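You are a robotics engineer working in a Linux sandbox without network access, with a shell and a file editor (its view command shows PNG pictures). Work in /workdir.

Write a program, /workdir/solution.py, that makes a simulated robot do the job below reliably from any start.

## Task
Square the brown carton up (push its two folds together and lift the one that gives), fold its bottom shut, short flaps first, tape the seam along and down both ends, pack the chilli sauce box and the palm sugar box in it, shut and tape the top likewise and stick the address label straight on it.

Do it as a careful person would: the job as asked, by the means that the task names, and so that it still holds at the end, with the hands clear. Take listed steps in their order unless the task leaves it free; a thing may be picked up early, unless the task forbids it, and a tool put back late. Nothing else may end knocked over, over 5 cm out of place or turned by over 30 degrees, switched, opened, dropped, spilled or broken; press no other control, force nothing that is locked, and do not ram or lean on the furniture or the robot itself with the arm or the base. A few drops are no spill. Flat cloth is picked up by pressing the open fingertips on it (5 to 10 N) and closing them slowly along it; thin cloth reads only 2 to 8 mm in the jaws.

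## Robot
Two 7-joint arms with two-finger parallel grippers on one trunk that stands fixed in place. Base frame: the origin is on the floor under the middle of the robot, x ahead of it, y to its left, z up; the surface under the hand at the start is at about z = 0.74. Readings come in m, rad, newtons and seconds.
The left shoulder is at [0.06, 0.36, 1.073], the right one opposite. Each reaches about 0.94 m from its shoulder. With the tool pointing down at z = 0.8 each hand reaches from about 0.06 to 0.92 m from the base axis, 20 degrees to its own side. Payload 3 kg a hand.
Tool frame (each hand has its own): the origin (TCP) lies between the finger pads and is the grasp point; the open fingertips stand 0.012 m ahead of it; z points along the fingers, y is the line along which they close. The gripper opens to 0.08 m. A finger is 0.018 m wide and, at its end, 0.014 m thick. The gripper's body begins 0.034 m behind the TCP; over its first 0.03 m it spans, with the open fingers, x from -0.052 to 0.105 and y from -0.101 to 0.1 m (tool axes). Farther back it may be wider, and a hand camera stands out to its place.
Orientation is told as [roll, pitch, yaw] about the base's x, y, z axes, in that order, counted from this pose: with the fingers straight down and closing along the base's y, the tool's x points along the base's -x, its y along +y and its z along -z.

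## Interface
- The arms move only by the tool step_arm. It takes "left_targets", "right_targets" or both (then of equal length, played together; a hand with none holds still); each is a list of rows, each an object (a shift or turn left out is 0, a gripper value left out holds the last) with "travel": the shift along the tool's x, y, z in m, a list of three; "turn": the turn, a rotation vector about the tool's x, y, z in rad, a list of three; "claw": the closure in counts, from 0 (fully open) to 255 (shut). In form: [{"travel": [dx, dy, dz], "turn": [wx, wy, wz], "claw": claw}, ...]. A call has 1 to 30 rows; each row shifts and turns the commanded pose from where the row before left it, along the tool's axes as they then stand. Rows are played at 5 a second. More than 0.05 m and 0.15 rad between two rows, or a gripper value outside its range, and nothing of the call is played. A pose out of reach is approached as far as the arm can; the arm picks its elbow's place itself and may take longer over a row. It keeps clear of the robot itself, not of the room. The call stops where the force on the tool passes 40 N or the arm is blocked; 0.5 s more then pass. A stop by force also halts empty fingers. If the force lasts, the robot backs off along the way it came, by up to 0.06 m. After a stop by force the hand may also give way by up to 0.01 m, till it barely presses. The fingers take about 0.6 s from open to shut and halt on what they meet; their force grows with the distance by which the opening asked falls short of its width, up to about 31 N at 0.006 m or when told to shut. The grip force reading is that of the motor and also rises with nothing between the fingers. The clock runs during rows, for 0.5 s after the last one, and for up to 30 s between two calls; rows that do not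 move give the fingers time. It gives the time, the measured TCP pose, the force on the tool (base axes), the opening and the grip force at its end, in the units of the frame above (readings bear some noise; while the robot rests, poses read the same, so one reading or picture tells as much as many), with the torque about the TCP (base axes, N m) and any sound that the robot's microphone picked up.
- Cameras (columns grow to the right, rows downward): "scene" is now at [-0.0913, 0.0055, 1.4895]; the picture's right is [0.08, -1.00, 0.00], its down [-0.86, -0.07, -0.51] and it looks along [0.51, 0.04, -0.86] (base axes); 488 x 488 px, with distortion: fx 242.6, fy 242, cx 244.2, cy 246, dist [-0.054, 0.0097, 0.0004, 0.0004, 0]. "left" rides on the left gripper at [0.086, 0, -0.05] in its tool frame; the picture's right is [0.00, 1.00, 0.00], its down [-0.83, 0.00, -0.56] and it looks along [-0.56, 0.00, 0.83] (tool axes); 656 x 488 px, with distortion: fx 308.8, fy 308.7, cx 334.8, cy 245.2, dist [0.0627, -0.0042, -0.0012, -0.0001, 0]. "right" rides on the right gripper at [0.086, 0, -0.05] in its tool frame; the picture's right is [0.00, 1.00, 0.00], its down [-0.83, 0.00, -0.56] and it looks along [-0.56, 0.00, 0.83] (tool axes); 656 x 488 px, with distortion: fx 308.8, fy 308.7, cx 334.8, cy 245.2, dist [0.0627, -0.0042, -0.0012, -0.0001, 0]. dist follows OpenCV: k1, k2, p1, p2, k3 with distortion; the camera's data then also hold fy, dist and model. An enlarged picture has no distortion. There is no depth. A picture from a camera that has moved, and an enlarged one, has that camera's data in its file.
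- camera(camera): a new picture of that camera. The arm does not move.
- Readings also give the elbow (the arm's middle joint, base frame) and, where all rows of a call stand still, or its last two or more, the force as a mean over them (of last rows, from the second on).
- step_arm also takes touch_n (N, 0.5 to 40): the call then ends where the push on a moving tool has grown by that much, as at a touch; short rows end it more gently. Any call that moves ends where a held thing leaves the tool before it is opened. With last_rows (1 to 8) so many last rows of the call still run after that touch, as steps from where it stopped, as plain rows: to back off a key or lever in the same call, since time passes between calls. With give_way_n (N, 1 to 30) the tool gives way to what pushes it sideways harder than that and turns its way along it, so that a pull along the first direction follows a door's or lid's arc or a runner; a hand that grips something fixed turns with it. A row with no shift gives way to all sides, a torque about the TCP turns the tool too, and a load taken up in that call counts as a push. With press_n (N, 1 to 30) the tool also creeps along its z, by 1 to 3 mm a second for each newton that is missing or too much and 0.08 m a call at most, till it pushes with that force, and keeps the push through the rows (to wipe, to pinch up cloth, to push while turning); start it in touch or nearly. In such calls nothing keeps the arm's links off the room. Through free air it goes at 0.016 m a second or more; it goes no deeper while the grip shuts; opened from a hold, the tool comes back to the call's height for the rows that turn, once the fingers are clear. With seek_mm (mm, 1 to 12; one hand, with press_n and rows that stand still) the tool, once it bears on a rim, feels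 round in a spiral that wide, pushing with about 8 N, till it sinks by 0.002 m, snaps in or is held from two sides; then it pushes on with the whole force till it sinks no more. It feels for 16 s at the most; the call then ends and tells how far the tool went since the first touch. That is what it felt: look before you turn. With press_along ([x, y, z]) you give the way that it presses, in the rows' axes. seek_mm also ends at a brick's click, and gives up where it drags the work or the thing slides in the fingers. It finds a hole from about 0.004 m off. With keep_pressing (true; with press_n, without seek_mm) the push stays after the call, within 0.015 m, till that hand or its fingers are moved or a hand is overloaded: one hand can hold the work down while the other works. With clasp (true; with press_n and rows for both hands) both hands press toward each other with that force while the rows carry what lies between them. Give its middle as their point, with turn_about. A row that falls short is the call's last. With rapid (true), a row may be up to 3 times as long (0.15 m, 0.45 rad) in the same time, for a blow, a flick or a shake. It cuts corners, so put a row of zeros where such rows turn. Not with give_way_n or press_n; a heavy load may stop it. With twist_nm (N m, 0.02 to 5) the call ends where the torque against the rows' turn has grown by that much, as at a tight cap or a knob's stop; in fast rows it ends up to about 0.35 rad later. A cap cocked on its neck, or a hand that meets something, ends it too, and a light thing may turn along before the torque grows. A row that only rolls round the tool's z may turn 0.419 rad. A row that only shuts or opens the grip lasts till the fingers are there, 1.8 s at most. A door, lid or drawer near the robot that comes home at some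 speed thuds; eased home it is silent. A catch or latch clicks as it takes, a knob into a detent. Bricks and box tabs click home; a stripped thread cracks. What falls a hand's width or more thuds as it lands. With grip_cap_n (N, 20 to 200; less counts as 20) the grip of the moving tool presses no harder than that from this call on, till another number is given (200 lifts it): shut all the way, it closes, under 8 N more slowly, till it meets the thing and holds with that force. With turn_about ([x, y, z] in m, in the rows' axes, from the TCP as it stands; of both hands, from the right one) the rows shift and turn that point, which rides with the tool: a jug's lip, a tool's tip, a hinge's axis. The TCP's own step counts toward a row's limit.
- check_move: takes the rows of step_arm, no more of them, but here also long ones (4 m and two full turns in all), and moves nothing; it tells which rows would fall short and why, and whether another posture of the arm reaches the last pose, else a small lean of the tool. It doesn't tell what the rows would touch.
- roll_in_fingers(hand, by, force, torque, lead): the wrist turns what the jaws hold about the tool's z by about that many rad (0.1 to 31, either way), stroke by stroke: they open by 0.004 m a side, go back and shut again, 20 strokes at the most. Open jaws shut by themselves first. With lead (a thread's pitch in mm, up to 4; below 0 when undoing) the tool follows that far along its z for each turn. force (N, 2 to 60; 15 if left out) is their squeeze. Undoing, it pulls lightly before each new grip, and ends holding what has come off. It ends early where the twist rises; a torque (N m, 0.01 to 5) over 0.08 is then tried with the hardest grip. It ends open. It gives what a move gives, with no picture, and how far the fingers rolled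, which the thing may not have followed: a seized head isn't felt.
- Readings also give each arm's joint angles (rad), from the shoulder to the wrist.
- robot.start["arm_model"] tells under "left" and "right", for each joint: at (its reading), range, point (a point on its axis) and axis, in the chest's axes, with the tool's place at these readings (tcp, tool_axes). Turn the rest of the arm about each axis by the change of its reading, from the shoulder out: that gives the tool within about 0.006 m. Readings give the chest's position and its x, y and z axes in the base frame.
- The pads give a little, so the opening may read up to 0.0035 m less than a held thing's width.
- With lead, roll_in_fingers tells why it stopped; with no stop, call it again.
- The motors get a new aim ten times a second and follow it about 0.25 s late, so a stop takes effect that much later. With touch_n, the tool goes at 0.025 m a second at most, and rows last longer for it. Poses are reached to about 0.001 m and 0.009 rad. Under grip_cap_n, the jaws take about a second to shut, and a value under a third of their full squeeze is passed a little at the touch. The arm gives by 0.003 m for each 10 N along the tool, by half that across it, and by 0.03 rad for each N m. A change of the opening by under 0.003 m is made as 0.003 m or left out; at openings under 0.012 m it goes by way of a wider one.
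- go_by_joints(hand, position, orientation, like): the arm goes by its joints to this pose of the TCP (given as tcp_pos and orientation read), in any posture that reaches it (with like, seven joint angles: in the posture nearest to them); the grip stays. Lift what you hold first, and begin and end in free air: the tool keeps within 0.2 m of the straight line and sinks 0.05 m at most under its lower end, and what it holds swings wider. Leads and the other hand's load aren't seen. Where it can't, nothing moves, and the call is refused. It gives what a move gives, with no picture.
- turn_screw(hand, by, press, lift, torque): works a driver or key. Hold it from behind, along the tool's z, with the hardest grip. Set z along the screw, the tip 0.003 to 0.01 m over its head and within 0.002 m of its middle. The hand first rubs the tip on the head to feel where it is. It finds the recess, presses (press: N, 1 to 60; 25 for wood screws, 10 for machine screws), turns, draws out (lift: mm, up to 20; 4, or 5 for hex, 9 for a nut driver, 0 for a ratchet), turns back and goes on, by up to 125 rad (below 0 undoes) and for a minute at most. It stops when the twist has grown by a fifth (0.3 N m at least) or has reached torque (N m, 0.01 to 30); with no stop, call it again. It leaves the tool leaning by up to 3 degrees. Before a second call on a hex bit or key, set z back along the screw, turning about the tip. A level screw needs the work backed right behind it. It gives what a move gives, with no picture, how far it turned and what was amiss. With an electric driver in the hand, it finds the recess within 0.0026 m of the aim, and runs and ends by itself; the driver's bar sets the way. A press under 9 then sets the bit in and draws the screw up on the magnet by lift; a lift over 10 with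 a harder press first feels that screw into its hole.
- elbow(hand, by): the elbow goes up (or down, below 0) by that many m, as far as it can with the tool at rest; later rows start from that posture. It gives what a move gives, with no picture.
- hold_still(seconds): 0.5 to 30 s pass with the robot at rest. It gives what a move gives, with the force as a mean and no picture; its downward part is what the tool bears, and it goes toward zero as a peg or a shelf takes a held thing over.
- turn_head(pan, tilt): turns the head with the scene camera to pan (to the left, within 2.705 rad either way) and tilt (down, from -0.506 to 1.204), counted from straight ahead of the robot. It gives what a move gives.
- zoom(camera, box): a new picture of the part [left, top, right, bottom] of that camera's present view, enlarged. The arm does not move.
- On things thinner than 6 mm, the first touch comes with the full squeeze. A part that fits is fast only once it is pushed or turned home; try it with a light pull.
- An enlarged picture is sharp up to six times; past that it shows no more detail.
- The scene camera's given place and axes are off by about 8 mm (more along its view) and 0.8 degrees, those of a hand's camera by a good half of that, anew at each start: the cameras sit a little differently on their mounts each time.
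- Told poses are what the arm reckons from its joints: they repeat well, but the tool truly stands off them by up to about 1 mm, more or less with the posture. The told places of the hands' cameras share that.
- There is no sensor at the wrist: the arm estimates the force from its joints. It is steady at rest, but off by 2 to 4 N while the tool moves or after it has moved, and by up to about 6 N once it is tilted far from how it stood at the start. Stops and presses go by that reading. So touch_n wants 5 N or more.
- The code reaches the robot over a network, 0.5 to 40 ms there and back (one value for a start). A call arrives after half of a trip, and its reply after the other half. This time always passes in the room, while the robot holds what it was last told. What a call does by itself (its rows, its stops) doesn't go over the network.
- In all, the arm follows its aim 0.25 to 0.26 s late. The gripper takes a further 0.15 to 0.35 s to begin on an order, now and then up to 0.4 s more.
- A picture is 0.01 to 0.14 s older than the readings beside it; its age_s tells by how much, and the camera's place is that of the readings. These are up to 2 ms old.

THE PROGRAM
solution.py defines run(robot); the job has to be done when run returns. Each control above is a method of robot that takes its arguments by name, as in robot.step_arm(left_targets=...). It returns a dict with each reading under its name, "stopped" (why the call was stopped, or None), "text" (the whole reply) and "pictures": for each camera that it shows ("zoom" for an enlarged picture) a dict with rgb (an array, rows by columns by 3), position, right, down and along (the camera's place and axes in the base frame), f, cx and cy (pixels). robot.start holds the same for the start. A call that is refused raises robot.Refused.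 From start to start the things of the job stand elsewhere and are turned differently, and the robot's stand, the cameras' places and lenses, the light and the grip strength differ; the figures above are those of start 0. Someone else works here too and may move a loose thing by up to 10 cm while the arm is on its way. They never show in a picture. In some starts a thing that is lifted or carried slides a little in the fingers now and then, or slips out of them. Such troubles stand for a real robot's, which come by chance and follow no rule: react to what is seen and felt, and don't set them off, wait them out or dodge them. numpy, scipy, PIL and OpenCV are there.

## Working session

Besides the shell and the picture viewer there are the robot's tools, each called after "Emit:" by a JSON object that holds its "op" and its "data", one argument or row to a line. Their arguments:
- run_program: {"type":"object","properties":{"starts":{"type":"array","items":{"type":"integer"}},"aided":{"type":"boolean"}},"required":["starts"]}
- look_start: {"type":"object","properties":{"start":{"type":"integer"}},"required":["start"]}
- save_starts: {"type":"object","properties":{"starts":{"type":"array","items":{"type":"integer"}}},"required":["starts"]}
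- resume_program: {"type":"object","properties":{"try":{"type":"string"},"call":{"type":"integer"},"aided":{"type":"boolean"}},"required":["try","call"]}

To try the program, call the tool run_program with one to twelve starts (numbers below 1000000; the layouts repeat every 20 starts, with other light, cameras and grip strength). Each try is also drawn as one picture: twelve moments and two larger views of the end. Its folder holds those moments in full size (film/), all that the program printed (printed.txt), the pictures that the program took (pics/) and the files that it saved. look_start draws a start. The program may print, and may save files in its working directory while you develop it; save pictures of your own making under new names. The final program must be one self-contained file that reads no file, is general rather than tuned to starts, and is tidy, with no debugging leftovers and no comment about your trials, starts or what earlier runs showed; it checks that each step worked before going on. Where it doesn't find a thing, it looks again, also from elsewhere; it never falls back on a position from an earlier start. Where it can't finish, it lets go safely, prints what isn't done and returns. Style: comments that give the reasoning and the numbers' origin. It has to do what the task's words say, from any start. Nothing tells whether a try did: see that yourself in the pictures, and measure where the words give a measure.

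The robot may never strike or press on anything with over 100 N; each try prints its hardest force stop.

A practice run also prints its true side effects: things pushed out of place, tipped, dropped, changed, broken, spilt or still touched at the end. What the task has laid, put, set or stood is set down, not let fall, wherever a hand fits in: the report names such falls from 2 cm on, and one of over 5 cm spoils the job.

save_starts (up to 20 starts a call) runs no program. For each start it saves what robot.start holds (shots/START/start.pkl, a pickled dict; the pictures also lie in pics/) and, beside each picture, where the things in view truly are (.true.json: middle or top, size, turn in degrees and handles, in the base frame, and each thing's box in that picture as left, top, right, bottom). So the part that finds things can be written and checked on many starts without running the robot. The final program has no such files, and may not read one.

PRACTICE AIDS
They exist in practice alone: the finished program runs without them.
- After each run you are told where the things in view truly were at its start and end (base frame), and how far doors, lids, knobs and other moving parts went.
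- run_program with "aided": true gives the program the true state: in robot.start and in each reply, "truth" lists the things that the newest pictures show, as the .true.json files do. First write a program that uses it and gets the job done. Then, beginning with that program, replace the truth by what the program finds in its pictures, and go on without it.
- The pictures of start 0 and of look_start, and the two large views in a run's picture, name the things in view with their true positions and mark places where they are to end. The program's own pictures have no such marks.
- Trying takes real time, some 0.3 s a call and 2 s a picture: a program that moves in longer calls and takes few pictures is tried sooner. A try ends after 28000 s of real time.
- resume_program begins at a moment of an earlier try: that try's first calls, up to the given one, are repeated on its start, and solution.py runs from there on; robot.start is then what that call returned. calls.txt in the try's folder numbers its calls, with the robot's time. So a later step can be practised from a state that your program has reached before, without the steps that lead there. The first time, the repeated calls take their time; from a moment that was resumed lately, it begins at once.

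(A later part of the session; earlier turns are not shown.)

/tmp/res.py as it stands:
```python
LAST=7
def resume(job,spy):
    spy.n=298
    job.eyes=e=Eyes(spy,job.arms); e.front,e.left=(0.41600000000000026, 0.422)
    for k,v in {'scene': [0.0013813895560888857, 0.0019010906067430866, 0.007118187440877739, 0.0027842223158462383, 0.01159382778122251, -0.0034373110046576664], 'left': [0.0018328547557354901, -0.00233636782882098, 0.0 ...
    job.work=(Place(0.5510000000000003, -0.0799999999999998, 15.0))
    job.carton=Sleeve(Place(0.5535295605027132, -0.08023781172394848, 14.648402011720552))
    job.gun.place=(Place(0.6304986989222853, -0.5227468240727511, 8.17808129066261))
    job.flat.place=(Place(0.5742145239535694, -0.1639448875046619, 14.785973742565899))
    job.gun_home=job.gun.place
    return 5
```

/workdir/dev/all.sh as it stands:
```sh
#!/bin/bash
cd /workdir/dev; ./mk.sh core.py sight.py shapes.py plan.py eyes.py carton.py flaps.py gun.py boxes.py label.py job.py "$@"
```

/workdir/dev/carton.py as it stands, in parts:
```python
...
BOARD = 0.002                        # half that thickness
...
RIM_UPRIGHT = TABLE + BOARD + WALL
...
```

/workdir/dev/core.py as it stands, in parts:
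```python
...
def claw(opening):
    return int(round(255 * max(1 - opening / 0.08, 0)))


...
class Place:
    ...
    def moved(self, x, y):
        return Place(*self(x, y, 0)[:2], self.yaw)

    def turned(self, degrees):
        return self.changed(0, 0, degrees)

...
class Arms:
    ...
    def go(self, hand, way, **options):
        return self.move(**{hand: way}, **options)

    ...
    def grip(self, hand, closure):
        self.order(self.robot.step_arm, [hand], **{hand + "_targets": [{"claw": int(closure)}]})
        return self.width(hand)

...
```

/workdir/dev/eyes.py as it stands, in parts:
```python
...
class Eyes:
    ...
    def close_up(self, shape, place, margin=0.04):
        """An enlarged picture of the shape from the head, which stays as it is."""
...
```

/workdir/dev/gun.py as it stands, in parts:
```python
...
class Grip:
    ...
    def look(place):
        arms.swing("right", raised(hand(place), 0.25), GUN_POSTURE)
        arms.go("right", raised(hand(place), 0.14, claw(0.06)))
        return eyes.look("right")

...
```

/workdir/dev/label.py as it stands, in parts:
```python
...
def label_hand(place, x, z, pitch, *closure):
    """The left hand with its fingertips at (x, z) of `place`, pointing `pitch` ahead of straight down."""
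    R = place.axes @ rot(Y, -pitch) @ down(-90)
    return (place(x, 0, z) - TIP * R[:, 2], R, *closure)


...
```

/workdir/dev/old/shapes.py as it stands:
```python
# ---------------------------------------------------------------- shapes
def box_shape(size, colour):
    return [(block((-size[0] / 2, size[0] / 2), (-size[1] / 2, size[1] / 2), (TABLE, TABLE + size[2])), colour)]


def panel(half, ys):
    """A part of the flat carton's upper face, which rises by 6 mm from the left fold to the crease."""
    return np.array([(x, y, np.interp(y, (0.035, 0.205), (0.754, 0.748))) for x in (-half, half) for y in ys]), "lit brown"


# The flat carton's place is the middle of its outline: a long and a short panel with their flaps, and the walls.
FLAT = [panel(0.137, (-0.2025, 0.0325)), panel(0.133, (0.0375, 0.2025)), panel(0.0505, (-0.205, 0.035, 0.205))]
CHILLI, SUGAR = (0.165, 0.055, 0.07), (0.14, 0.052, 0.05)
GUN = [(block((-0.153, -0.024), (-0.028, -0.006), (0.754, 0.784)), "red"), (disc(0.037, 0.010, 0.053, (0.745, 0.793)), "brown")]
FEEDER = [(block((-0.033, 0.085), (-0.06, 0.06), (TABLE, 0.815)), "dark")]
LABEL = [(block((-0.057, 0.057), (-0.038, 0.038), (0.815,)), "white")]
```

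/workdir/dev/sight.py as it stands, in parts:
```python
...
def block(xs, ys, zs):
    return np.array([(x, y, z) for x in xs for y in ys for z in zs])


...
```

```bash
cd /workdir/dev && ls ../tries 2>/dev/null | tail -3; cat tr.sh; ./tr.sh 113_start607 "" 230 | tail -48; cat wrap.py res.py
```

```text
#!/bin/bash
# tr.sh RUN [grep pattern]: compact trace
cat /workdir/runs/$1*/trace.txt | sed -E 's/\[ +/[/g; s/ +/ /g; s/ \]/]/g; s/\. / /g; s/\.\]/]/g' | grep -E "${2:-.}" | cut -c1-${3:-200}
504 zoom loc locate:768 scene
# locate shut carton (0.5039, -0.0401, 13.2 deg) err 0.6 -1.3 0.2 skew -1.0 0.71
505 911 step strip tape_lies:1287 r[0.551 -0.244 0.962] F[1 -1 0] w0.0799 q[0.2 0 0 2.3 0.3 0.8 -1.8] 
506 camera strip tape_lies:1288 right
507 913 step tape_lies withdraw:265 r[0.5 -0.382 1.119] F[1 -2 1] w0.0799 q[0 -0.3 -0.2 2.3 0.1 1.2 -2] 
508 916 go_b tape_lies withdraw:268 r[0.45 -0.52 1.14] F[1 -2 1] w0.0799 q[-0.3 -0.4 -0 2.3 -0 1.2 -0.4] 
509 918 step see_carton withdraw:265 l[0.452 0.193 1.12] F[-4 -1 2] w0.0598 q[0.4 -0.5 -0.1 2.5 0.3 1 -1.2] 
510 920 go_b see_carton withdraw:268 l[0.42 0.33 1.11] F[-1 -1 -1] w0.0598 q[0 -0.6 0 2.6 0 1.2 0.1] 
511 zoom loc locate:768 scene
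# locate held shut by the tape carton (0.5042, -0.0401, 13.0 deg) skew -1.1 0.96
# STEP 9 stick the label on call 511
512 zoom find guesses:707 scene
# find label (0.6720, 0.2691, -35.5 deg) err 3.0 1.0 -0.5 0.98
513 922 step approach look_down:690 l[0.6 0.319 0.981] F[-0 -3 -1] w0.0598 q[0.1 0.1 -0 2.2 0 0.9 -0.6] 
514 camera approach look_down:691 left
# approach label (0.6702, 0.2692, -35.6 deg) err 1.4 -0.0 -0.6 0.99
515 926 go_b take_label:1434 l[0.565 0.344 0.939] F[0 -2 0] w0.0598 q[-1.4 0.6 1.1 2.3 -2.3 -0.2 -0.3] 
516 928 step take_label:1435 l[0.602 0.318 0.838] F[-1 -3 1] w0.0358 q[-1.2 1 1 2.1 -2.5 0 -0.3] 
517 931 step take_label:1436 l[0.635 0.295 0.836] F[-7 2 -0] w0.0363 q[-1 1 0.9 2 -2.4 0 -0.4] 
518 932 step take_label:1438 l[0.637 0.293 0.836] F[0 -4 1] w0.0004 q[-1 1 0.9 2 -2.4 0 -0.4] 
519 932 step take_label:1439 l[0.636 0.294 0.836] F[-2 -1 2] w0.0004 q[-1 1 0.9 2 -2.4 0 -0.4] 
520 938 step take_label:1440 l[0.693 0.253 0.987] F[-2 -1 -0] w0.0004 q[-0.9 0.7 1.2 1.9 -0.7 0.9 -1.6] 
521 942 step lay_label:1446 l[0.546 -0.025 0.945] F[-1 3 1] w0.0004 q[-0.6 0.9 1.2 2.2 -1 0.4 -1.8] 
522 947 step lay_label:1447 l[0.539 0.006 0.873] F[-3 -3 3] w0.0004 q[-0.6 0.9 1.1 2.2 -1.1 0.2 -1.7] 
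523 948 step lay_label:1449 l[0.539 0.007 0.873] F[-2 -0 1] w0.0144 q[-0.6 0.9 1 2.2 -1.1 0.2 -1.7] 
524 951 step lay_label:1450 l[0.528 0.056 0.894] F[-1 1 -2] w0.0144 q[-0.8 0.9 1.2 2.4 -1 0.2 -1.8] 
525 953 step press_label withdraw:265 l[0.474 0.194 1.12] F[-0 1 1] w0.0144 q[-1.6 1.2 2 2.5 -0.7 0.9 -2.1] 
526 957 go_b press_label withdraw:268 l[0.42 0.33 1.11] F[-0 -1 -0] w0.0144 q[0 -0.6 0 2.6 0 1.2 0.1] 
527 961 step press_label:1457 r[0.557 -0.074 1.007] F[0 -2 -0] w0.0301 q[0.2 0.2 0.3 2.1 -0.1 0.9 -1.2] 
528 964 step press_label:1459 r[0.556 -0.073 0.861] F[1 -2 0] w0.0301 q[0.3 0.4 0.3 2.1 -0.2 0.6 -1.2] 
529 966 step press_label:1460 r[0.556 -0.073 0.861] F[-0 -2 1] w0.0301 q[0.3 0.4 0.3 2.1 -0.2 0.6 -1.2] 
530 968 step press_label:1459 r[0.551 -0.051 0.861] F[1 -1 1] w0.0301 q[0.3 0.4 0.3 2.1 -0.2 0.6 -1.1] 
531 970 step press_label:1460 r[0.551 -0.051 0.861] F[0 -2 -0] w0.0301 q[0.3 0.4 0.3 2.1 -0.2 0.6 -1.1] 
532 971 step press_label:1459 r[0.546 -0.029 0.862] F[1 -1 -0] w0.0301 q[0.3 0.4 0.3 2.1 -0.2 0.7 -1.1] 
533 973 step press_label:1460 r[0.546 -0.03 0.861] F[0 -1 0] w0.0301 q[0.3 0.4 0.3 2.1 -0.2 0.7 -1.1] 
534 974 step press_label:1459 r[0.54 -0.008 0.862] F[-0 -2 -0] w0.0301 q[0.3 0.5 0.3 2 -0.2 0.7 -1] 
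535 976 step press_label:1460 r[0.541 -0.008 0.861] F[1 -0 -1] w0.0301 q[0.3 0.5 0.3 2 -0.2 0.7 -1] 
536 978 step press_label:1459 r[0.536 0.015 0.861] F[1 -1 1] w0.0301 q[0.4 0.5 0.3 2 -0.2 0.7 -1] 
537 980 step press_label:1460 r[0.536 0.014 0.861] F[1 -2 0] w0.0301 q[0.4 0.5 0.3 2 -0.2 0.7 -1] 
538 982 step see_carton withdraw:265 r[0.494 -0.253 1.119] F[0 -1 1] w0.0301 q[0.1 -0.3 0.1 2.3 0 1.2 -1.6] 
539 985 go_b see_carton withdraw:268 r[0.45 -0.52 1.14] F[1 -1 0] w0.0301 q[-0.4 -0.4 -0 2.3 -0 1.2 -0.4] 
540 zoom loc locate:768 scene
# locate shut carton (0.5042, -0.0401, 13.0 deg) skew -1.1 0.96
541 zoom label_slant:1466 scene
542 zoom :0 scene
543 zoom :0 scene
544 987 step release:252 l[0.42 0.33 1.11] F[-1 -1 -1] w0.0799 q[0 -0.6 0 2.6 0 1.2 0.1] 
545 988 step release:252 r[0.45 -0.52 1.14] F[1 -2 -0] w0.0797 q[-0.4 -0.4 -0 2.3 -0 1.2 -0.4] 
# ---- development wrapper
import sys, pickle, time, traceback
LOG=open('trace.txt','w'); TRUTH={}; SNAP=set()
def where():
    return [(f.name,f.lineno) for f in traceback.extract_stack() if f.name not in ('g','where','bend','move','go','shift','grip','rest','swing','order','<lambda>','look','close_up','w') and f.filename==where.__code__.co_filename][2:]
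class Spy:
    def __init__(s,r): s.r=r; s.start=r.start; s.Refused=r.Refused; s.n=0; s.last=''; s.T={}; s.t=0
    def __getattr__(s,k):
        f=getattr(s.r,k)
        def g(**kw):
            try: o=f(**kw)
            except s.Refused as e: print('REFUSED after',s.n,k,where()[-1:],e); raise
            s.n+=1; W=where(); tag='/'.join(w[0] for w in W[-2:-1])+' %s:%d'%(W[-1] if W else ('',0)); s.t=o.get('t',s.t)
            if o.get('pictures') and o.get('truth'): s.T={t['name']:t for t in o['truth']}; TRUTH[s.n]=(tag,s.T)
            l=[x for x in o.get('text','').splitlines() if 'stops so far' in x]; h=[x for x in o.get('text','').splitlines() if x.startswith('heard')]
            if 'left_tcp_pos' in o and not o.get('pictures'):
                print(s.n,'%.0f'%s.t,k[:4],tag,*['%s%s F%s w%.4f q%s'%(c[0],np.round(o[c+'_tcp_pos'],3),np.round(o[c+'_contact_force']),o[c+'_width'],np.round(o[c+'_joint angles'],1)) for c in HANDS if c+'_targets' in kw or kw.get('hand')==c],o.get('stopped') or '',*h,file=LOG,flush=True)
            else: print(s.n,k,tag,kw.get('camera'),file=LOG,flush=True)
            if (o.get('stopped') and not ('touch_n' in kw and 'as much as was asked' in o['stopped'])) or (l and l[0]!=s.last and ': 0' not in l[0]): print('SPY',s.n,tag,o.get('stopped'),l)
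            if any('thud' in x for x in h): print('SPY',s.n,tag,h)
            if l: s.last=l[0]
            if W and W[-1][0] in SNAP and k=='step_arm': s.n+=1; s.r.zoom(camera='scene',box=[130,130,330,330])
            return o
        return g
def true_place(T,name):
    if name=='carton':
        t=T.get('brown carton'); P=lambda n:T.get('brown carton %s wall'%n,{}).get('centre')
        if not t: return
        yaw=wrap(t['yaw']+90-15,180)+15
        if t['centre'][2]<0.75: c=t['centre']
        elif P('back'): c=(np.array(P('back'))+t['centre'])/2
        elif P('left') and P('right'): c=(np.array(P('left'))+P('right'))/2
        else: return
        return Place(*c[:2],yaw)
    t=T.get({'flat carton':'brown carton','tape gun':'red tape gun'}.get(name,name))
    if t:
        P=Place(*t['centre'][:2],t['yaw']+(90 if name in('flat carton','address label') else 0))
        return P.moved(0,-0.085) if name=='flat carton' else P
def err(spy,name,P):
    Q=true_place(spy.T,name)
    return '%s %s'%(name.split()[-1 if 'box' not in name else 0],P)+(' err %.1f %.1f %.1f'%(*Q.local(P.origin)[:2]*1000,wrap(P.yaw-Q.yaw,180)) if Q else '')
_fit=fit; SH=[0]
def fit(*a,**k):
    r=_fit(*a,**k); SH[0]=r[0].share=r[1]; return r
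def hook(cls,name,say):
    f=getattr(cls,name) if cls else globals()[name]
    def w(*a,**k):
        r=f(*a,**k); say(r,*a,**k); return r
    setattr(cls,name,w) if cls else globals().__setitem__(name,w)
def run(robot):
    np.set_printoptions(suppress=True,linewidth=250); spy=Spy(robot); t0=time.time()
    def note(*a): print('#',*a,file=LOG,flush=True)
    hook(Eyes,'find',lambda r,e,t,*a,**k:note('find',err(spy,t.name,r),'%.2f'%SH[0]))
    hook(Eyes,'approach',lambda r,e,h,t,l:note('approach',err(spy,t.name,r),'%.2f'%SH[0]))
    _loc=Eyes.locate
    def loc(e,s,p,st,**k):
        try: return _loc(e,s,p,st,**k)
        except Trouble:
            Q=true_place(spy.T,'carton'); print('LOCATE FAILED',spy.n,st,'%.2f'%SH[0],Q)
            if not Q: raise
            return Sleeve(Q,p.skew,p.lying)
    Eyes.locate=loc
    hook(Eyes,'locate',lambda r,e,s,p,st,**k:note('locate',st,err(spy,'carton',r),'skew %.1f'%r.skew,'%.2f'%getattr(r,'share',0)))
    hook(Eyes,'calibrate',lambda r,e,t:note('calibrate',err(spy,t.name,t.place),'edges %.3f %.3f'%(e.front,e.left)))
    hook(None,'see_grip',lambda r,*a:note('grip %.4f 43'%r.slide))
    hook(None,'choose_work_place',lambda r,*a:note('work',r))
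    hook(None,'label_slant',lambda r,*a:print('label slant',r))
    hook(None,'tape_lies',lambda r,*a:r or print('TAPE NOT SEEN',spy.n))
    hook(None,'packed',lambda r,*a:r or print('NOT PACKED',spy.n))
    job=Job(spy); steps=job.steps()
    try:
        first=resume(job,spy) if 'resume' in globals() else 0
        if 'extra' in globals(): extra(job,spy)
        for i,(name,step) in list(enumerate(steps+[('end',None)]))[first:]:
            pickle.dump(dict(mounts=job.eyes and job.eyes.mounts,edges=job.eyes and (job.eyes.front,job.eyes.left),**{k:p and (*p.origin[:2],p.yaw) for k,p in dict(work=job.work,carton=job.carton,gun=job.gun.place,flat=job.flat.place).items()}),open('state%d.pkl'%i,'wb'))
            note('STEP',i,name,'call',spy.n)
            if i>=min(LAST,len(steps)): break
            step()
        print('done t=%.0f calls %d real %.0f'%(spy.t,spy.n,time.time()-t0))
    except Trouble as e:
        print('TROUBLE call',spy.n,e,[(f.name,f.lineno) for f in traceback.extract_tb(e.__traceback__)][1:])
        spy.zoom(camera='scene',box=[100,100,400,400]); job.let_go()
    finally: pickle.dump(TRUTH,open('truth.pkl','wb'))
LAST=99
"""res.py RUN STEP [LAST] [extra.py] -> builds solution.py for resuming; prints the call"""
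import sys,pickle,glob,re,subprocess,numpy as np
run=glob.glob('/workdir/runs/%03d_start%s'%(int(sys.argv[1].split(':')[0]),(sys.argv[1].split(':')+['*'])[1]))[0]; i=int(sys.argv[2]); last=int(sys.argv[3]) if len(sys.argv)>3 else 99
S=pickle.load(open(run+'/state%d.pkl'%i,'rb')); tr=open(run+'/trace.txt').read()
call=int(re.search(r'# STEP %d .* call (\d+)'%i,tr).group(1))
src='''LAST=%d
def resume(job,spy):
    spy.n=%d
    job.eyes=e=Eyes(spy,job.arms); e.front,e.left=%r
    for k,v in %r.items(): e.mounts[k][:]=v
'''%(last,call,tuple(map(float,S['edges'])),{k:v.tolist() for k,v in S['mounts'].items()})
for k,t in(('work','job.work'),('carton','job.carton'),('gun','job.gun.place'),('flat','job.flat.place')):
    if S[k]: src+='    %s=%s(Place%r)\n'%(t,'Sleeve'*(k=='carton'),tuple(map(float,S[k])))
src+='    job.gun_home=job.gun.place\n'
src+='    return %d\n'%i
open('/tmp/res.py','w').write(src); subprocess.run(['/workdir/dev/all.sh','wrap.py','/tmp/res.py']+sys.argv[4:]); print(run.split('/')[-1],call)
```

```bash
cd /workdir/dev && cat eyes.py plan.py shapes.py
```

```text
# ---------------------------------------------------------------- finding things
def within(hand, p, radius):
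    """The point, drawn in level toward the hand's shoulder till it lies no farther from it than `radius`."""
    out = at_height(p, 0) - SHOULDER[hand]
    return p - out * max(0, 1 - radius / np.linalg.norm(out))


class Thing:
    """A loose thing: the shapes that it may lie in, the headings to try and, if given, plainer shapes to search for."""

    def __init__(self, name, shapes, yaws, roughs=None):
        self.name, self.shapes, self.yaws, self.roughs = name, shapes, yaws, roughs or shapes
        self.shape, self.place = shapes[0], None

    def footprint(self):
        return footprint(self.shape, self.place)

    def best_fit(self, picture, shape, place):
        """Shape, place and share of the outline found, starting from this guess.

        From some sides one shape half fits another, so a middling fit is compared with those of the others.
        """
        fits = [(shape, *fit([picture], shape, place))]
        if len(self.shapes) > 1 and 0.3 < fits[0][2] < 0.8:
            fits += [(other, *fit([picture], other, guess)) for other, rough in zip(self.shapes, self.roughs)
                     for guess in search(picture, rough, *around(place, 0.08), self.yaws)]
        return max(fits, key=lambda result: result[2])


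class Eyes:
    def __init__(self, robot, arms):
        self.robot, self.arms = robot, arms
        self.mounts = {camera: np.zeros(6) for camera in ("scene", *HANDS)}
        robot.turn_head(pan=-0.2, tilt=0.85)  # has the whole reach of both arms in view
        self.scene = self.look("scene")
        self.front, self.left = table_edges(self.scene)

    def look(self, camera):
        return Picture(self.robot.camera(camera=camera)["pictures"][camera], self.mounts[camera])

    def close_up(self, shape, place, margin=0.04):
        """An enlarged picture of the shape from the head, which stays as it is."""
        corners = place.points(np.vstack([corners for corners, _ in shape]))
        pixels = self.scene.project(corners)
        half = min(np.ptp(pixels, axis=0).max() / 2 + margin * self.scene.scale(corners).max(), self.scene.size.min() / 2)
        middle = np.clip((pixels.min(0) + pixels.max(0)) / 2, half, self.scene.size - half)
        box = [int(v) for v in (*(middle - half), *(middle + half))]
        return Picture(self.robot.zoom(camera="scene", box=box)["pictures"]["zoom"], self.mounts["scene"])

    def look_down(self, hand, target, yaw, height=1.02):
        """The hand's picture from above, with `target` in its middle, as far as the arm's reach allows."""
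        # The camera stands 0.086 behind the TCP and looks 34 degrees ahead.
        p = at_height(target, height) - rot(Z, yaw) @ X * (0.6 * (height + 0.05 - TABLE) - 0.086)
        with suppress(Short):
            self.arms.go(hand, (within(hand, p, 0.72), down(yaw)))
        return self.look(hand)

    def find(self, thing, hands=HANDS, least=0.6):
        """Look where the thing was last; else search the table from the head, and then with the cameras of these (free) hands.

        It is found once the share `least` of its outline lies on edges in a picture.
        """
        def pictures():
            yield self.look("scene")
            for hand in hands:
                for y in (0.25, -0.05) if hand == "left" else (-0.6, -0.3):
                    yield self.look_down(hand, (self.front + 0.2, y), 0, 1.12)
                self.arms.withdraw(hand)

        def guesses():
            if thing.place:
                yield self.close_up(thing.shape, thing.place), thing.shape, thing.place
            for picture in pictures():
                table = (self.front, self.front + 0.57), (self.left - 1.28, self.left + 0.05)
                found = [(rank, shape, place) for shape, rough in zip(thing.shapes, thing.roughs)
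                         for rank, place in enumerate(search(picture, rough, *table, thing.yaws))]
                for _, shape, place in sorted(found, key=lambda guess: guess[0]):
                    yield self.close_up(shape, place) if picture.mount is self.mounts["scene"] else picture, shape, place

        for guess in guesses():
            shape, place, share = thing.best_fit(*guess)
            if share > least:
                self.arms.withdraw(*hands)
                thing.shape, thing.place = shape, place
                return place
        raise Trouble(f"the {thing.name} is not to be seen")

    def calibrate(self, flat):
        """Find how the three cameras sit on their mounts, from five views of the flat carton."""
        def view(camera, picture):
            seen = search(picture, FLAT_ROUGH, *around(place, 0.05), place.yaw + np.arange(-3, 4, 3))
            return camera, picture, best_of(picture, flat.shape, [place, *seen])[0]

        for _ in range(3):
            flat.place = None
            place = self.find(flat, least=0.4)  # till the mounts are known, the outline misses by a few mm
            views = [view("scene", self.close_up(flat.shape, place))]
            for hand, side in zip(HANDS, (1, -1)):
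                for y, yaw in ((0.05, 90), (0.17, 10)):
                    views.append(view(hand, self.look_down(hand, place(0, side * y, 0), place.yaw - side * yaw)))
                self.arms.withdraw(hand)
            flat.place, share = adjust(views, flat.shape, place)
            # The views only agree if the carton lay still all the while.
            self.scene = self.look("scene")
            if share > 0.6 and fit([self.close_up(flat.shape, place)], flat.shape, flat.place)[0].near(flat.place, 0.003, 1):
                self.front, self.left = table_edges(self.scene)
                return
            for mount in self.mounts.values():
                mount[:] = 0
        raise Trouble("the cameras do not agree on where the carton lies")

    def approach(self, hand, thing, look):
        """Bring the hand over the thing, which may have been moved meanwhile; `look` goes there and takes the picture."""
        for _ in range(4):
            expected = thing.place
            shape, place, share = thing.best_fit(look(expected), thing.shape, expected)
            if share > 0.5:
                thing.shape, thing.place = shape, place
                if place.near(expected, 0.015, 8):
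                    return place
            else:
                self.arms.withdraw(hand)
                self.find(thing, [hand])
        raise Trouble(f"the {thing.name} is not where the head sees it")

    def locate(self, shape, place, state, in_view=1.0):
        """Check that the carton has this shape and stands near `place`; gives its exact place.

        `in_view` is the share of its outline that the left arm is sure to leave free.
        """
        reaches = (0.02, 0.012, 0.006, 0.004)
        for _ in range(3):
            picture = self.close_up(shape, place, 0.06)
            seen, share = fit([picture], shape, place, reaches)
            if share < 0.8 * in_view:
                shifts = grid(*[np.arange(-0.09, 0.1, 0.03)] * 2, 0).reshape(-1, 3)
                seen, share = best_of(picture, shape, [place.changed(*shift) for shift in shifts], reaches=reaches)
            if share > 0.65 * in_view and seen.near(place, 0.04, 10):
                return seen
            place = seen
        raise Trouble(f"the carton is not {state}")
# ---------------------------------------------------------------- room on the table
def patch(xs, ys):
    return block(xs, ys, (TABLE,))[[0, 2, 3, 1]]


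def footprint(shape, place):
    """The shape's parts seen from above, as convex polygons."""
    return [place.points(corners[hull(corners[:, :2])]) for corners, _ in shape]


def gap(these, those):
    """The least room between two lists of convex polygons (below 0: they overlap)."""
    def apart(a, b):
        sides = np.roll(a, -1, 0) - a
        outward = np.column_stack([sides[:, 1], -sides[:, 0]]) / np.linalg.norm(sides, axis=1)[:, None]
        return ((b @ outward.T).min(0) - (a * outward).sum(1)).max()

    return min(max(apart(a[:, :2], b[:, :2]), apart(b[:, :2], a[:, :2])) for a in these for b in those)


# What the carton, the hands and the left wrist sweep round the work place, lower than the other things' tops.
WORK_ROOM = [patch((-0.15, 0.15), (-0.295, 0.25)), patch((-0.105, 0.105), (-0.345, 0.31))]
WRIST_ROOM = [patch((-0.06, 0.1), (0.31, 0.46))]
# What the open fingers need round a box's middle.
FINGER_ROOM = [patch((-0.02, 0.02), (-0.06, 0.06))]
# What the left hand and its camera sweep before the label, in the label's place.
LABEL_ROOM = [patch((-0.2, 0), (-0.05, 0.115))]


def placed(place, polygons):
    return [place.points(polygon) for polygon in polygons]


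def choose_work_place(front, fixed):
    """Near the table's front edge, and as near as `fixed` things allow to where both arms have most range in their joints."""
    def cost(place):
        room = gap(placed(place, WORK_ROOM + WRIST_ROOM), fixed)
        return abs(place.origin[0] - 0.5) + abs(place.origin[1] + 0.08) + 0.004 * abs(place.yaw - 15) + 20 * max(0.015 - room, 0)

    # The standing carton's near corner lies 0.12 before its middle.
    return min((Place(front + x, y, yaw) for x in (0.135, 0.15) for y in np.arange(-0.34, 0.02, 0.01) for yaw in (5, 10, 15, 20)), key=cost)


def choose_sliding_way(start, goal, fixed):
    """The flat carton's places from `start` to `goal`, by a detour where it would otherwise rub on `fixed` things."""
    def way(between):
        return [a.toward(b, share) for a, b in ((start, between), (between, goal)) for share in (0.25, 0.5, 0.75, 1)]

    def cost(change):
        rooms = [gap(footprint(FLAT_ROUGH, place), fixed) for place in way(half.changed(*change))]
        return np.hypot(*change[:2]) + 0.001 * abs(change[2]) + 20 * np.maximum(0.015 - np.array(rooms), 0).sum()

    half, turn = start.toward(goal, 0.5), goal.yaw - start.yaw
    changes = [(x, y, share * turn) for x in (-0.03, 0, 0.03) for y in np.arange(-0.15, 0.07, 0.03) for share in (-0.5, 0, 0.5)]
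    return [start, *way(half.changed(*min(changes, key=cost)))]


def on_table(foot, front, left):
    """How far a footprint lies inside the table's front and left edges."""
    return min(foot[0][:, 0].min() - front, left - foot[0][:, 1].max())


def choose_parking(box, taken, front, left):
    """The nearest spot at the table's left end that is clear of `taken` and leaves room for the fingers."""
    def cost(place):
        foot = footprint(box.shape, place)
        room = min(gap(foot, taken + others), gap(placed(place, FINGER_ROOM), others) + 0.01, on_table(foot, front, left) + 0.01)
        return np.linalg.norm(place.origin - box.place.origin) + 0.001 * abs(place.yaw + 45) + 20 * max(0.025 - room, 0)

    others = box.neighbours()
    spots = grid(front + np.arange(0.04, 0.5, 0.015), left - np.arange(0.04, 0.25, 0.015), 0).reshape(-1, 3)
    spots = spots[np.linalg.norm(spots - SHOULDER["left"], axis=1) < 0.77]  # the reach of a hand that points down
    return min((Place(x, y, yaw) for x, y, _ in spots for yaw in (-90, -60, -30, 0, 15)), key=cost)


def choose_free_spot(box, level, front, left):
    """The nearest spot that the box can be drawn to where nothing beside it reaches up to the fingers' `level`."""
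    def cost(place):
        rubbing = now - min(gap(footprint(box.shape, box.place.toward(place, share)), others) for share in (0.25, 0.5, 1))
        crowded = 0.005 - gap(placed(place, FINGER_ROOM), box.neighbours(level))
        overhang = -0.015 - on_table(footprint(box.shape, place), front, left)
        return np.linalg.norm(place.origin - box.place.origin) + 20 * np.maximum((rubbing, crowded, overhang), 0).sum()

    others = box.neighbours()
    now = min(gap(box.footprint(), others), 0.005)
    return min((box.place.moved(x, y) for x in np.arange(-0.12, 0.13, 0.02) for y in np.arange(-0.05, 0.06, 0.01)), key=cost)
# ---------------------------------------------------------------- the things' shapes, measured in pictures
def box_shape(size, colour):
    return [(block((-size[0] / 2, size[0] / 2), (-size[1] / 2, size[1] / 2), (TABLE, TABLE + size[2])), colour)]


def panel(half, ys):
    """A part of the flat carton's upper face, which rises by 6 mm from the left fold to the crease."""
    return np.array([(x, y, np.interp(y, (0.035, 0.205), (0.754, 0.748))) for x in (-half, half) for y in ys]), "lit brown"


# The flat carton's place is the middle of its outline: a long and a short panel with their flaps, and the walls.
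FLAT = [panel(0.137, (-0.2025, 0.0325)), panel(0.133, (0.0375, 0.2025)), panel(0.0505, (-0.2042, 0.035, 0.2042))]
FLAT_ROUGH = [panel(0.135, (-0.204, 0.204))]
CHILLI, SUGAR = (0.165, 0.055, 0.07), (0.14, 0.052, 0.05)
GUN_MID = 0.769
GUN = [(block((-0.153, -0.024), (-0.028, -0.006), (0.754, 0.784)), "plain red"), (disc(0.037, 0.010, 0.053, (0.745, 0.793)), "brown")]
# Fallen on its other face, it has its plate over much of the roll.
GUN_OVER = [(block((-0.153, -0.024), (0.006, 0.028), (0.745, 0.773)), "plain red"), (disc(0.035, -0.010, 0.053, (0.743, 0.791)), "brown"),
            (np.array([(0.14, 0.057, 0.796), (-0.043, 0.032, 0.796), (-0.043, -0.023, 0.796), (0.062, -0.023, 0.796)]), None)]


def gun_on_edge(side, pitch):
    """The gun standing on its roll (`side` 1) or its roller (-1), its plate toward -`side` y, its handle `pitch` degrees down."""
    roller = np.vstack([disc(0.1415, -0.0495, 0.012, (0.74, 0.793)), block((0.037,), (-0.04, 0.06), (0.745, 0.793))])
    parts = [(corners - GUN_MID * Z) @ (rot(Y, -pitch) @ rot(X, -90 * side)).T for corners in (GUN[0][0], GUN[1][0], roller)]
    lift = TABLE - np.vstack(parts)[:, 2].min()
    return [(corners + lift * Z, colour) for corners, colour in zip(parts, ("plain red", "brown", None))]


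def gun_on_edge_rough(heights):
    """To search for, upright blocks: the sloping handle in two pieces at these heights, and the roll."""
    return [(block(xs, (-0.015, 0.015), (z - 0.013, z + 0.013)), "red") for xs, z in zip(((-0.147, -0.105), (-0.105, -0.06)), heights)
            ] + [(block((-0.01, 0.09), (-0.024, 0.024), (0.765, 0.825)), "warm")]


GUN_ON_ROLLER = gun_on_edge(-1, 6.5)
GUN_SHAPES = [GUN, GUN_OVER, gun_on_edge(1, 21), gun_on_edge(1, 0), GUN_ON_ROLLER]
GUN_ROUGHS = [GUN, GUN_OVER, *map(gun_on_edge_rough, ((0.759, 0.775), (0.82, 0.82), (0.754, 0.759)))]
# The feeder is told in its label's place.
FEEDER_TOP = 0.815
FEEDER = [(block((-0.033, 0.085), (-0.06, 0.06), (TABLE, FEEDER_TOP)), None)]
LABEL = [(block((-0.057, 0.057), (-0.038, 0.038), (FEEDER_TOP,)), "white")]
```

```bash
cd /workdir/dev && cat > /tmp/x1.py <<'EOF'
EY=[]
def extra(job,spy): EY.append(job.eyes)
def lay_label(arms, spot, top):
    eyes=EY[0]
    def snap(): 
        eyes.close_up([(block((-0.07,0.07),(-0.04,0.04),(top,top+0.06)),None)],spot,0.01); eyes.look('left')
    arms.go("left", [label_hand(spot, -0.05, 1.0, 20), label_hand(spot, 0.002, top + 0.09, 35)], step=0.02); snap()
    for x,z in ((0.002, 0.076), (-0.012, 0.06), (-0.024, 0.04), (-0.0305, 0.018)):
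        arms.go("left", [label_hand(spot, x, top + z, 35)], step=0.004); snap()
    arms.grip("left", claw(0.014)); snap()
    arms.go("left", [label_hand(spot, -0.05, top + 0.025, 35), label_hand(spot, -0.08, top + 0.04, 35)], step=0.005); snap()
EOF
python3 res.py 113:607 9 99 /tmp/x1.py
```

```text
1801 /workdir/solution.py
113_start607 511
```

Emit:
{"op": "resume_program", "data": {
  "try": "113_start607",
  "call": 511,
  "aided": true
}}

```text
start 607: the program ran to its end; ended at 994 s after 50 calls; force stops 0; side effects: none; picture: runs/114_start607/film.png
truly, at the start (base frame, m): brown carton middle [0.541, -0.046, 0.742], turned -89.0 degrees; chilli sauce box middle [0.477, 0.157, 0.775], turned -4.0 degrees; brown carton inside top [0.496, -0.046, 0.828], turned -89.0 degrees; palm sugar box middle [0.494, 0.284, 0.765], turned 49.0 degrees; address label middle [0.669, 0.27, 0.815], turned -125.0 degrees; brown carton front top flap middle [0.634, -0.044, 0.742], turned to 0.0 degrees (shut 90.0, open 0.0); brown carton back top flap middle [0.637, -0.214, 0.752], turned to 0.0 degrees (shut 90.0, open 0.0); brown carton left top flap middle [0.63, -0.009, 0.749], turned to 0.0 degrees (shut 90.0, open 0.0); brown carton back wall middle [0.543, -0.216, 0.752], turned to 178.0 degrees (shut 90.0, open 0.0); brown carton left wall middle [0.54, -0.011, 0.749], turned to 2.0 degrees (shut 90.0, open 0.0); label feeder middle [0.691, 0.255, 0.777], turned -125.0 degrees; brown carton left bottom flap middle [0.45, -0.012, 0.749], turned to 0.0 degrees (shut 90.0, open 0.0); brown carton front bottom flap middle [0.447, -0.047, 0.742], turned to 0.0 degrees (shut 90.0, open 0.0); leaflet middle [0.917, -0.047, 0.873], turned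 -90.0 degrees; brown carton back bottom flap middle [0.449, -0.217, 0.752], turned to 0.0 degrees (shut 90.0, open 0.0)
truly, at the end (base frame, m): brown carton middle [0.586, -0.018, 0.792], turned -77.0 degrees; address label middle [0.55, -0.035, 0.845], turned -167.0 degrees; brown carton left top flap middle [0.485, 0.037, 0.839], turned to 89.7 degrees (shut 90.0, open 0.0); brown carton left wall middle [0.474, 0.079, 0.792], turned to 88.6 degrees (shut 90.0, open 0.0); label feeder middle [0.691, 0.255, 0.777], turned -126.0 degrees; red tape gun middle [0.653, -0.433, 0.769], turned 3.0 degrees
truly, parts that move: brown carton front top flap turns from 90 (shut) to 0 (open) degrees: 0 at the start, -89 to 90.2 on the way, 90 at the end; brown carton back top flap turns from 90 (shut) to 0 (open) degrees: 0 at the start, -88.9 to 90.2 on the way, 90 at the end; brown carton left top flap turns from 90 (shut) to 0 (open) degrees: 0 at the start, 0 to 90 on the way, 89.7 at the end; brown carton back wall turns from 90 (shut) to 0 (open) degrees: 178 at the start, 45 to 178 on the way, 91.4 at the end; brown carton left wall turns from 90 (shut) to 0 (open) degrees: 2 at the start, 2 to 135 on the way, 88.6 at the end; brown carton left bottom flap turns from 90 (shut) to 0 (open) degrees: 0 at the start, 0 to 90 on the way, 89.7 at the end; brown carton front bottom flap turns from 90 (shut) to 0 (open) degrees: 0 at the start, -1.9 to 90.2 on the way, 90 at the end; brown carton back bottom flap turns from 90 (shut) to 0 (open) degrees: 0 at the start, -89.8 to 90.3 on the way, 90 at the end
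label slant 0.04298354011817196
done t=994 calls 561 real 101
```

```bash
cd /workdir && ls runs/114_start607/pics | grep png | tr '\n' ' '; rm -f /tmp/m.png; python3 dev/mont.py 4 400 $(ls runs/114_start607/pics/*zoom.png | sed -n 2,8p); cat dev/mont.py
```

```text
567_zoom.png 569_scene.png 570_scene.png 571_zoom.png 573_left.png 581_zoom.png 582_left.png 584_zoom.png 585_left.png 587_zoom.png 588_left.png 590_zoom.png 591_left.png 593_zoom.png 594_left.png 596_zoom.png 597_left.png 599_zoom.png 600_left.png 617_zoom.png 618_zoom.png import sys
from PIL import Image, ImageDraw
def mont(files,out='/tmp/m.png',cols=3,w=520):
    ims=[Image.open(f).convert('RGB') for f in files]
    ims=[i.resize((w,int(i.height*w/i.width)),Image.LANCZOS) for i in ims]
    h=max(i.height for i in ims); rows=(len(ims)+cols-1)//cols
    W=Image.new('RGB',(w*min(cols,len(ims)),h*rows))
    for k,i in enumerate(ims):
        ImageDraw.Draw(i).text((3,3),files[k].split('/')[-1],fill=(255,0,255))
        W.paste(i,((k%cols)*w,(k//cols)*h))
    W.save(out)
if __name__=='__main__':
    mont(sys.argv[3:],cols=int(sys.argv[1]),w=int(sys.argv[2]))
```

View /tmp/m.png

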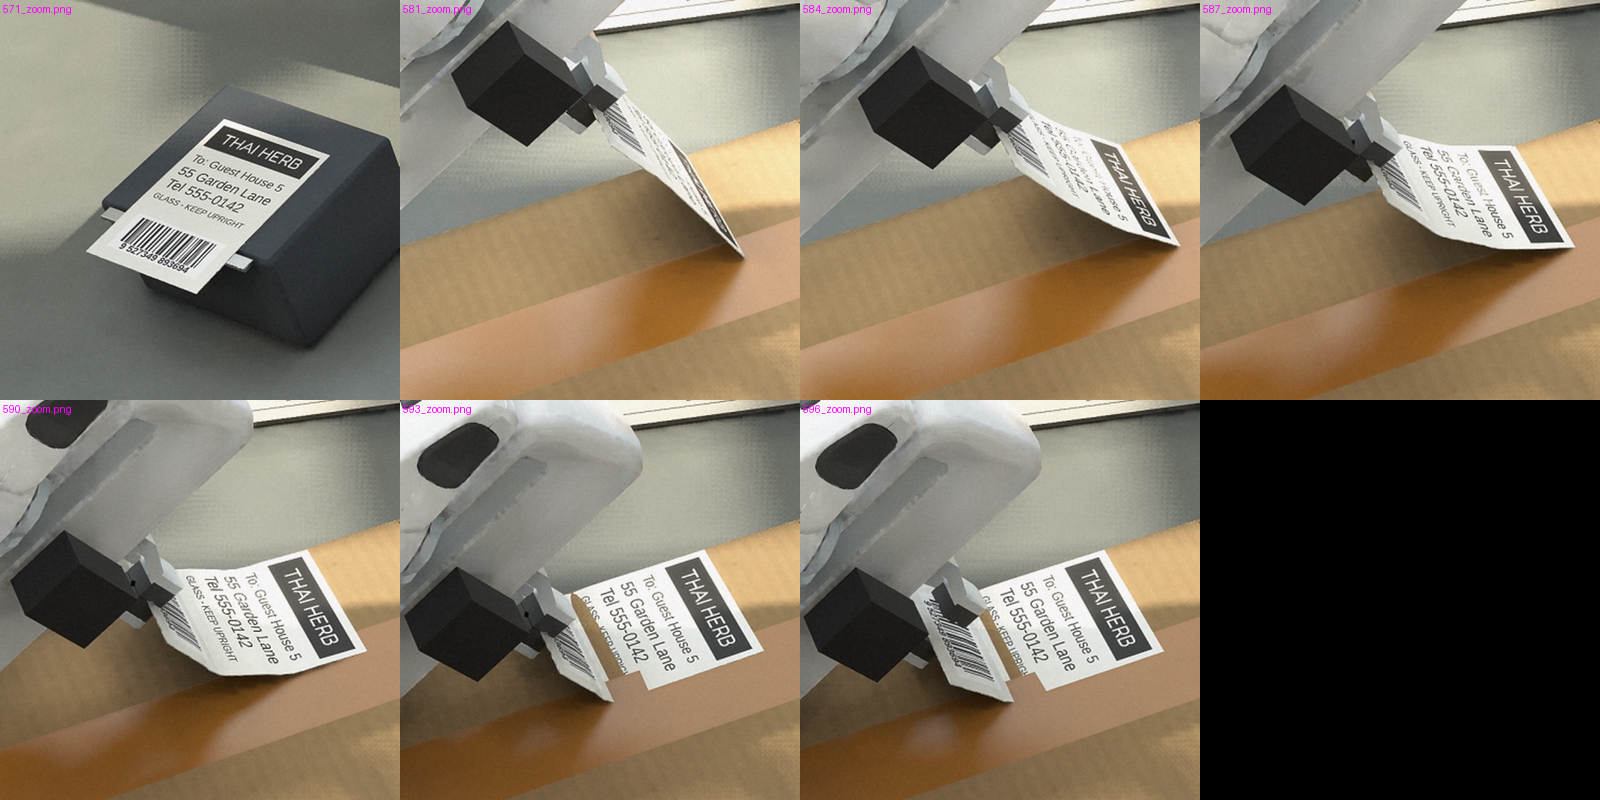

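```bash
cd /workdir/dev && cat > /tmp/x1.py <<'EOF'
EY=[]
def extra(job,spy): EY.append(job.eyes)
def lay_label(arms, spot, top):
    eyes=EY[0]
    def snap(): 
        eyes.close_up([(block((-0.07,0.07),(-0.04,0.04),(top,top+0.06)),None)],spot,0.01)
    arms.go("left", [label_hand(spot, -0.05, 1.0, 20), label_hand(spot, 0.002, top + 0.09, 35)], step=0.02)
    arms.go("left", [label_hand(spot, x, top + z, 35) for x, z in
                     ((0.002, 0.076), (-0.012, 0.06), (-0.024, 0.04), (-0.0305, 0.018))], step=0.004); snap()
    arms.grip("left", claw(0.014)); snap()
    arms.go("left", [label_hand(spot, -0.05, top + 0.025, 35), label_hand(spot, -0.08, top + 0.04, 35)], step=0.005); snap(); eyes.look('left')
EOF
python3 res.py 113:607 9 99 /tmp/x1.py
```

```text
1801 /workdir/solution.py
113_start607 511
```

Emit:
{"op": "resume_program", "data": {
  "try": "113_start607",
  "call": 511,
  "aided": true
}}

```text
start 607: the program ran to its end; ended at 992 s after 37 calls; force stops 0; side effects: none; picture: runs/115_start607/film.png
truly, at the start (base frame, m): brown carton middle [0.541, -0.046, 0.742], turned -89.0 degrees; chilli sauce box middle [0.477, 0.157, 0.775], turned -4.0 degrees; brown carton inside top [0.496, -0.046, 0.828], turned -89.0 degrees; palm sugar box middle [0.494, 0.284, 0.765], turned 49.0 degrees; address label middle [0.669, 0.27, 0.815], turned -125.0 degrees; brown carton front top flap middle [0.634, -0.044, 0.742], turned to 0.0 degrees (shut 90.0, open 0.0); brown carton back top flap middle [0.637, -0.214, 0.752], turned to 0.0 degrees (shut 90.0, open 0.0); brown carton left top flap middle [0.63, -0.009, 0.749], turned to 0.0 degrees (shut 90.0, open 0.0); brown carton back wall middle [0.543, -0.216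, 0.752], turned to 178.0 degrees (shut 90.0, open 0.0); brown carton left wall middle [0.54, -0.011, 0.749], turned to 2.0 degrees (shut 90.0, open 0.0); label feeder middle [0.691, 0.255, 0.777], turned -125.0 degrees; brown carton left bottom flap middle [0.45, -0.012, 0.749], turned to 0.0 degrees (shut 90.0, open 0.0); brown carton front bottom flap middle [0.447, -0.047, 0.742], turned to 0.0 degrees (shut 90.0, open 0.0); leaflet middle [0.917, -0.047, 0.873], turned -90.0 degrees; brown carton back bottom flap middle [0.449, -0.217, 0.752], turned to 0.0 degrees (shut 90.0, open 0.0)
truly, at the end (base frame, m): brown carton middle [0.586, -0.017, 0.792], turned -77.0 degrees; address label middle [0.548, -0.036, 0.845], turned -167.0 degrees; brown carton left top flap middle [0.485, 0.038, 0.839], turned to 89.8 degrees (shut 90.0, open 0.0); brown carton left wall middle [0.474, 0.08, 0.792], turned to 88.6 degrees (shut 90.0, open 0.0); label feeder middle [0.691, 0.255, 0.777], turned -125.0 degrees; red tape gun middle [0.653, -0.433, 0.769], turned 3.0 degrees
truly, parts that move: brown carton front top flap turns from 90 (shut) to 0 (open) degrees: 0 at the start, 0 to 90.1 on the way, 90 at the end; brown carton back top flap turns from 90 (shut) to 0 (open) degrees: 0 at the start, 0 to 90.1 on the way, 90 at the end; brown carton left top flap turns from 90 (shut) to 0 (open) degrees: 0 at the start, 0 to 89.8 on the way, 89.8 at the end; brown carton back wall turns from 90 (shut) to 0 (open) degrees: 178 at the start, 91.4 to 178 on the way, 91.4 at the end; brown carton left wall turns from 90 (shut) to 0 (open) degrees: 2 at the start, 2 to 88.6 on the way, 88.6 at the end; brown carton left bottom flap turns from 90 (shut) to 0 (open) degrees: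 0 at the start, 0 to 0 on the way, 0 at the end; brown carton front bottom flap turns from 90 (shut) to 0 (open) degrees: 0 at the start, 0 to 0 on the way, 0 at the end; brown carton back bottom flap turns from 90 (shut) to 0 (open) degrees: 0 at the start, 0 to 0 on the way, 0 at the end
label slant 0.515787009906461
done t=992 calls 548 real 74
```

```bash
cd /workdir && ls runs/115_start607/pics | grep png | tr '\n' ' '; rm -f /tmp/m.png; python3 dev/mont.py 4 400 $(ls runs/115_start607/pics/*.png | tail -7) ; ls runs/113_start607/film; head -c 600 runs/113_start607/printed.txt; tail -45 runs/113_start607/calls.txt | head -22 | cut -c1-200
```

```text
568_zoom.png 570_scene.png 571_scene.png 572_zoom.png 574_left.png 583_zoom.png 585_zoom.png 587_zoom.png 588_left.png 605_zoom.png 606_zoom.png 00_0s.png
01_28s.png
02_47s.png
03_95s.png
04_148s.png
05_212s.png
06_334s.png
07_443s.png
08_550s.png
09_682s.png
10_801s.png
11_988s.png
label slant None
TROUBLE call 542 the label is neither on the carton nor on the feeder [('stick_label', 1667)]
501 901.4 s step_arm
502 905.9 s go_by_joints
503 905.9 s zoom
504 907.9 s zoom
505 911.0 s step_arm
506 911.0 s camera
507 912.8 s step_arm
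508 915.6 s go_by_joints
509 918.0 s step_arm
510 920.3 s go_by_joints
511 920.3 s zoom
512 920.3 s zoom
513 921.9 s step_arm
514 921.9 s camera
515 925.8 s go_by_joints
516 927.5 s step_arm
517 930.7 s step_arm
518 931.8 s step_arm
519 932.5 s step_arm
520 937.5 s step_arm
521 941.8 s step_arm
522 946.7 s step_arm
```

View /tmp/m.png

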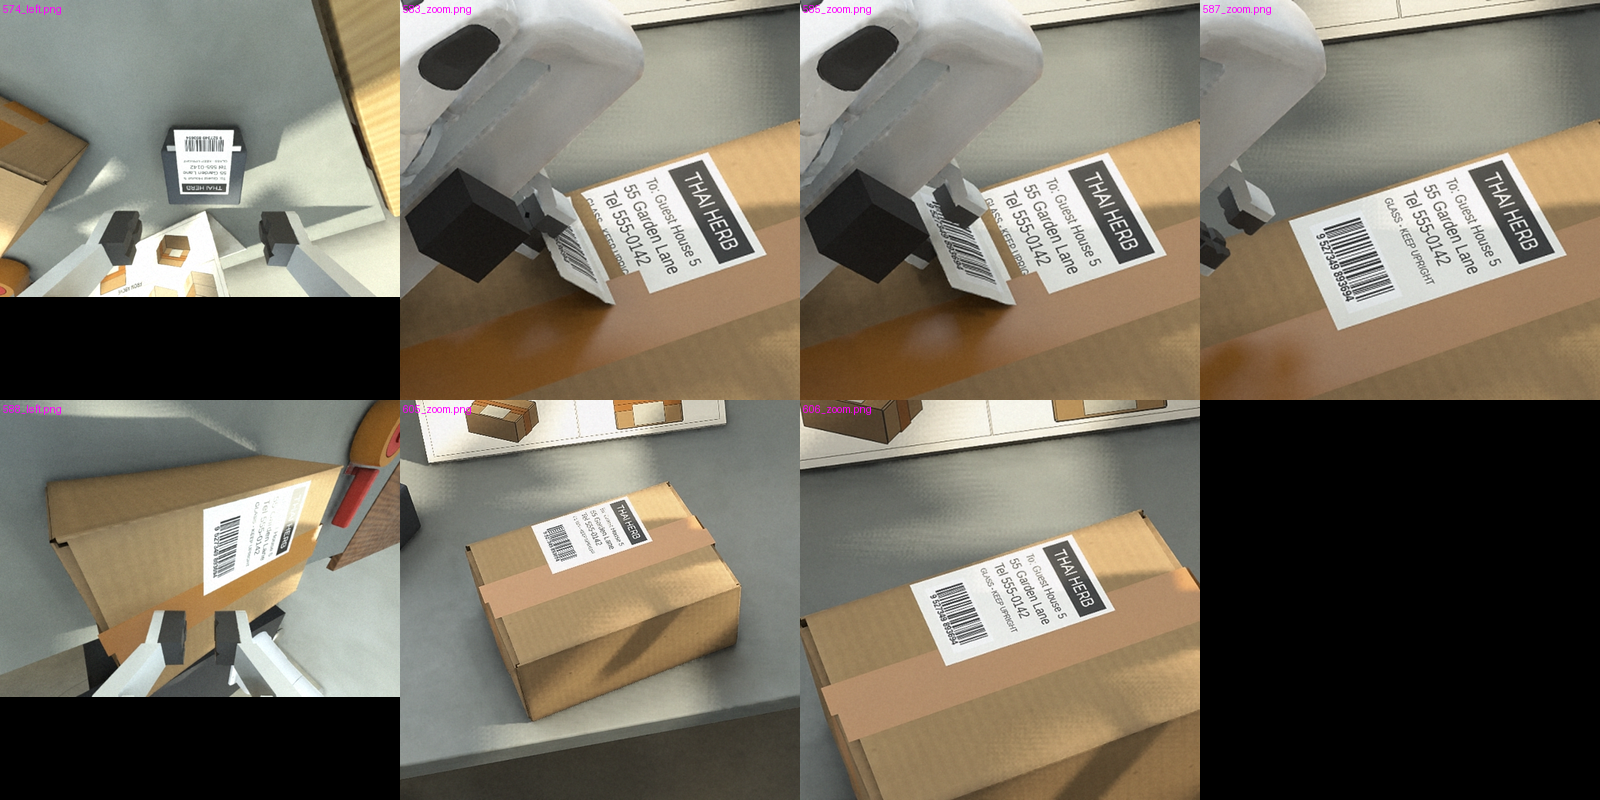

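```bash
cd /workdir/dev && cat > /tmp/x1.py <<'EOF'
def extra(job,spy):
    eyes=job.eyes; arms=job.arms; top=RIM_UPRIGHT+BOARD; spot=job.carton.moved(0.045, 0).turned(-90)
    def snap(): 
        eyes.close_up([(block((-0.07,0.07),(-0.04,0.04),(top,top+0.06)),None)],spot,0.01); eyes.look('left')
    snap()
    arms.go("left", [label_hand(spot, x, top + z, 35) for x, z in
                     ((0.002, 0.076), (-0.012, 0.06), (-0.024, 0.04), (-0.0305, 0.018))], step=0.004); snap()
    arms.grip("left", claw(0.014)); snap()
    arms.go("left", [label_hand(spot, -0.05, top + 0.025, 35), label_hand(spot, -0.08, top + 0.04, 35)], step=0.005); snap()
EOF
python3 res.py 113:607 9 9 /tmp/x1.py
```

```text
1799 /workdir/solution.py
113_start607 511
```

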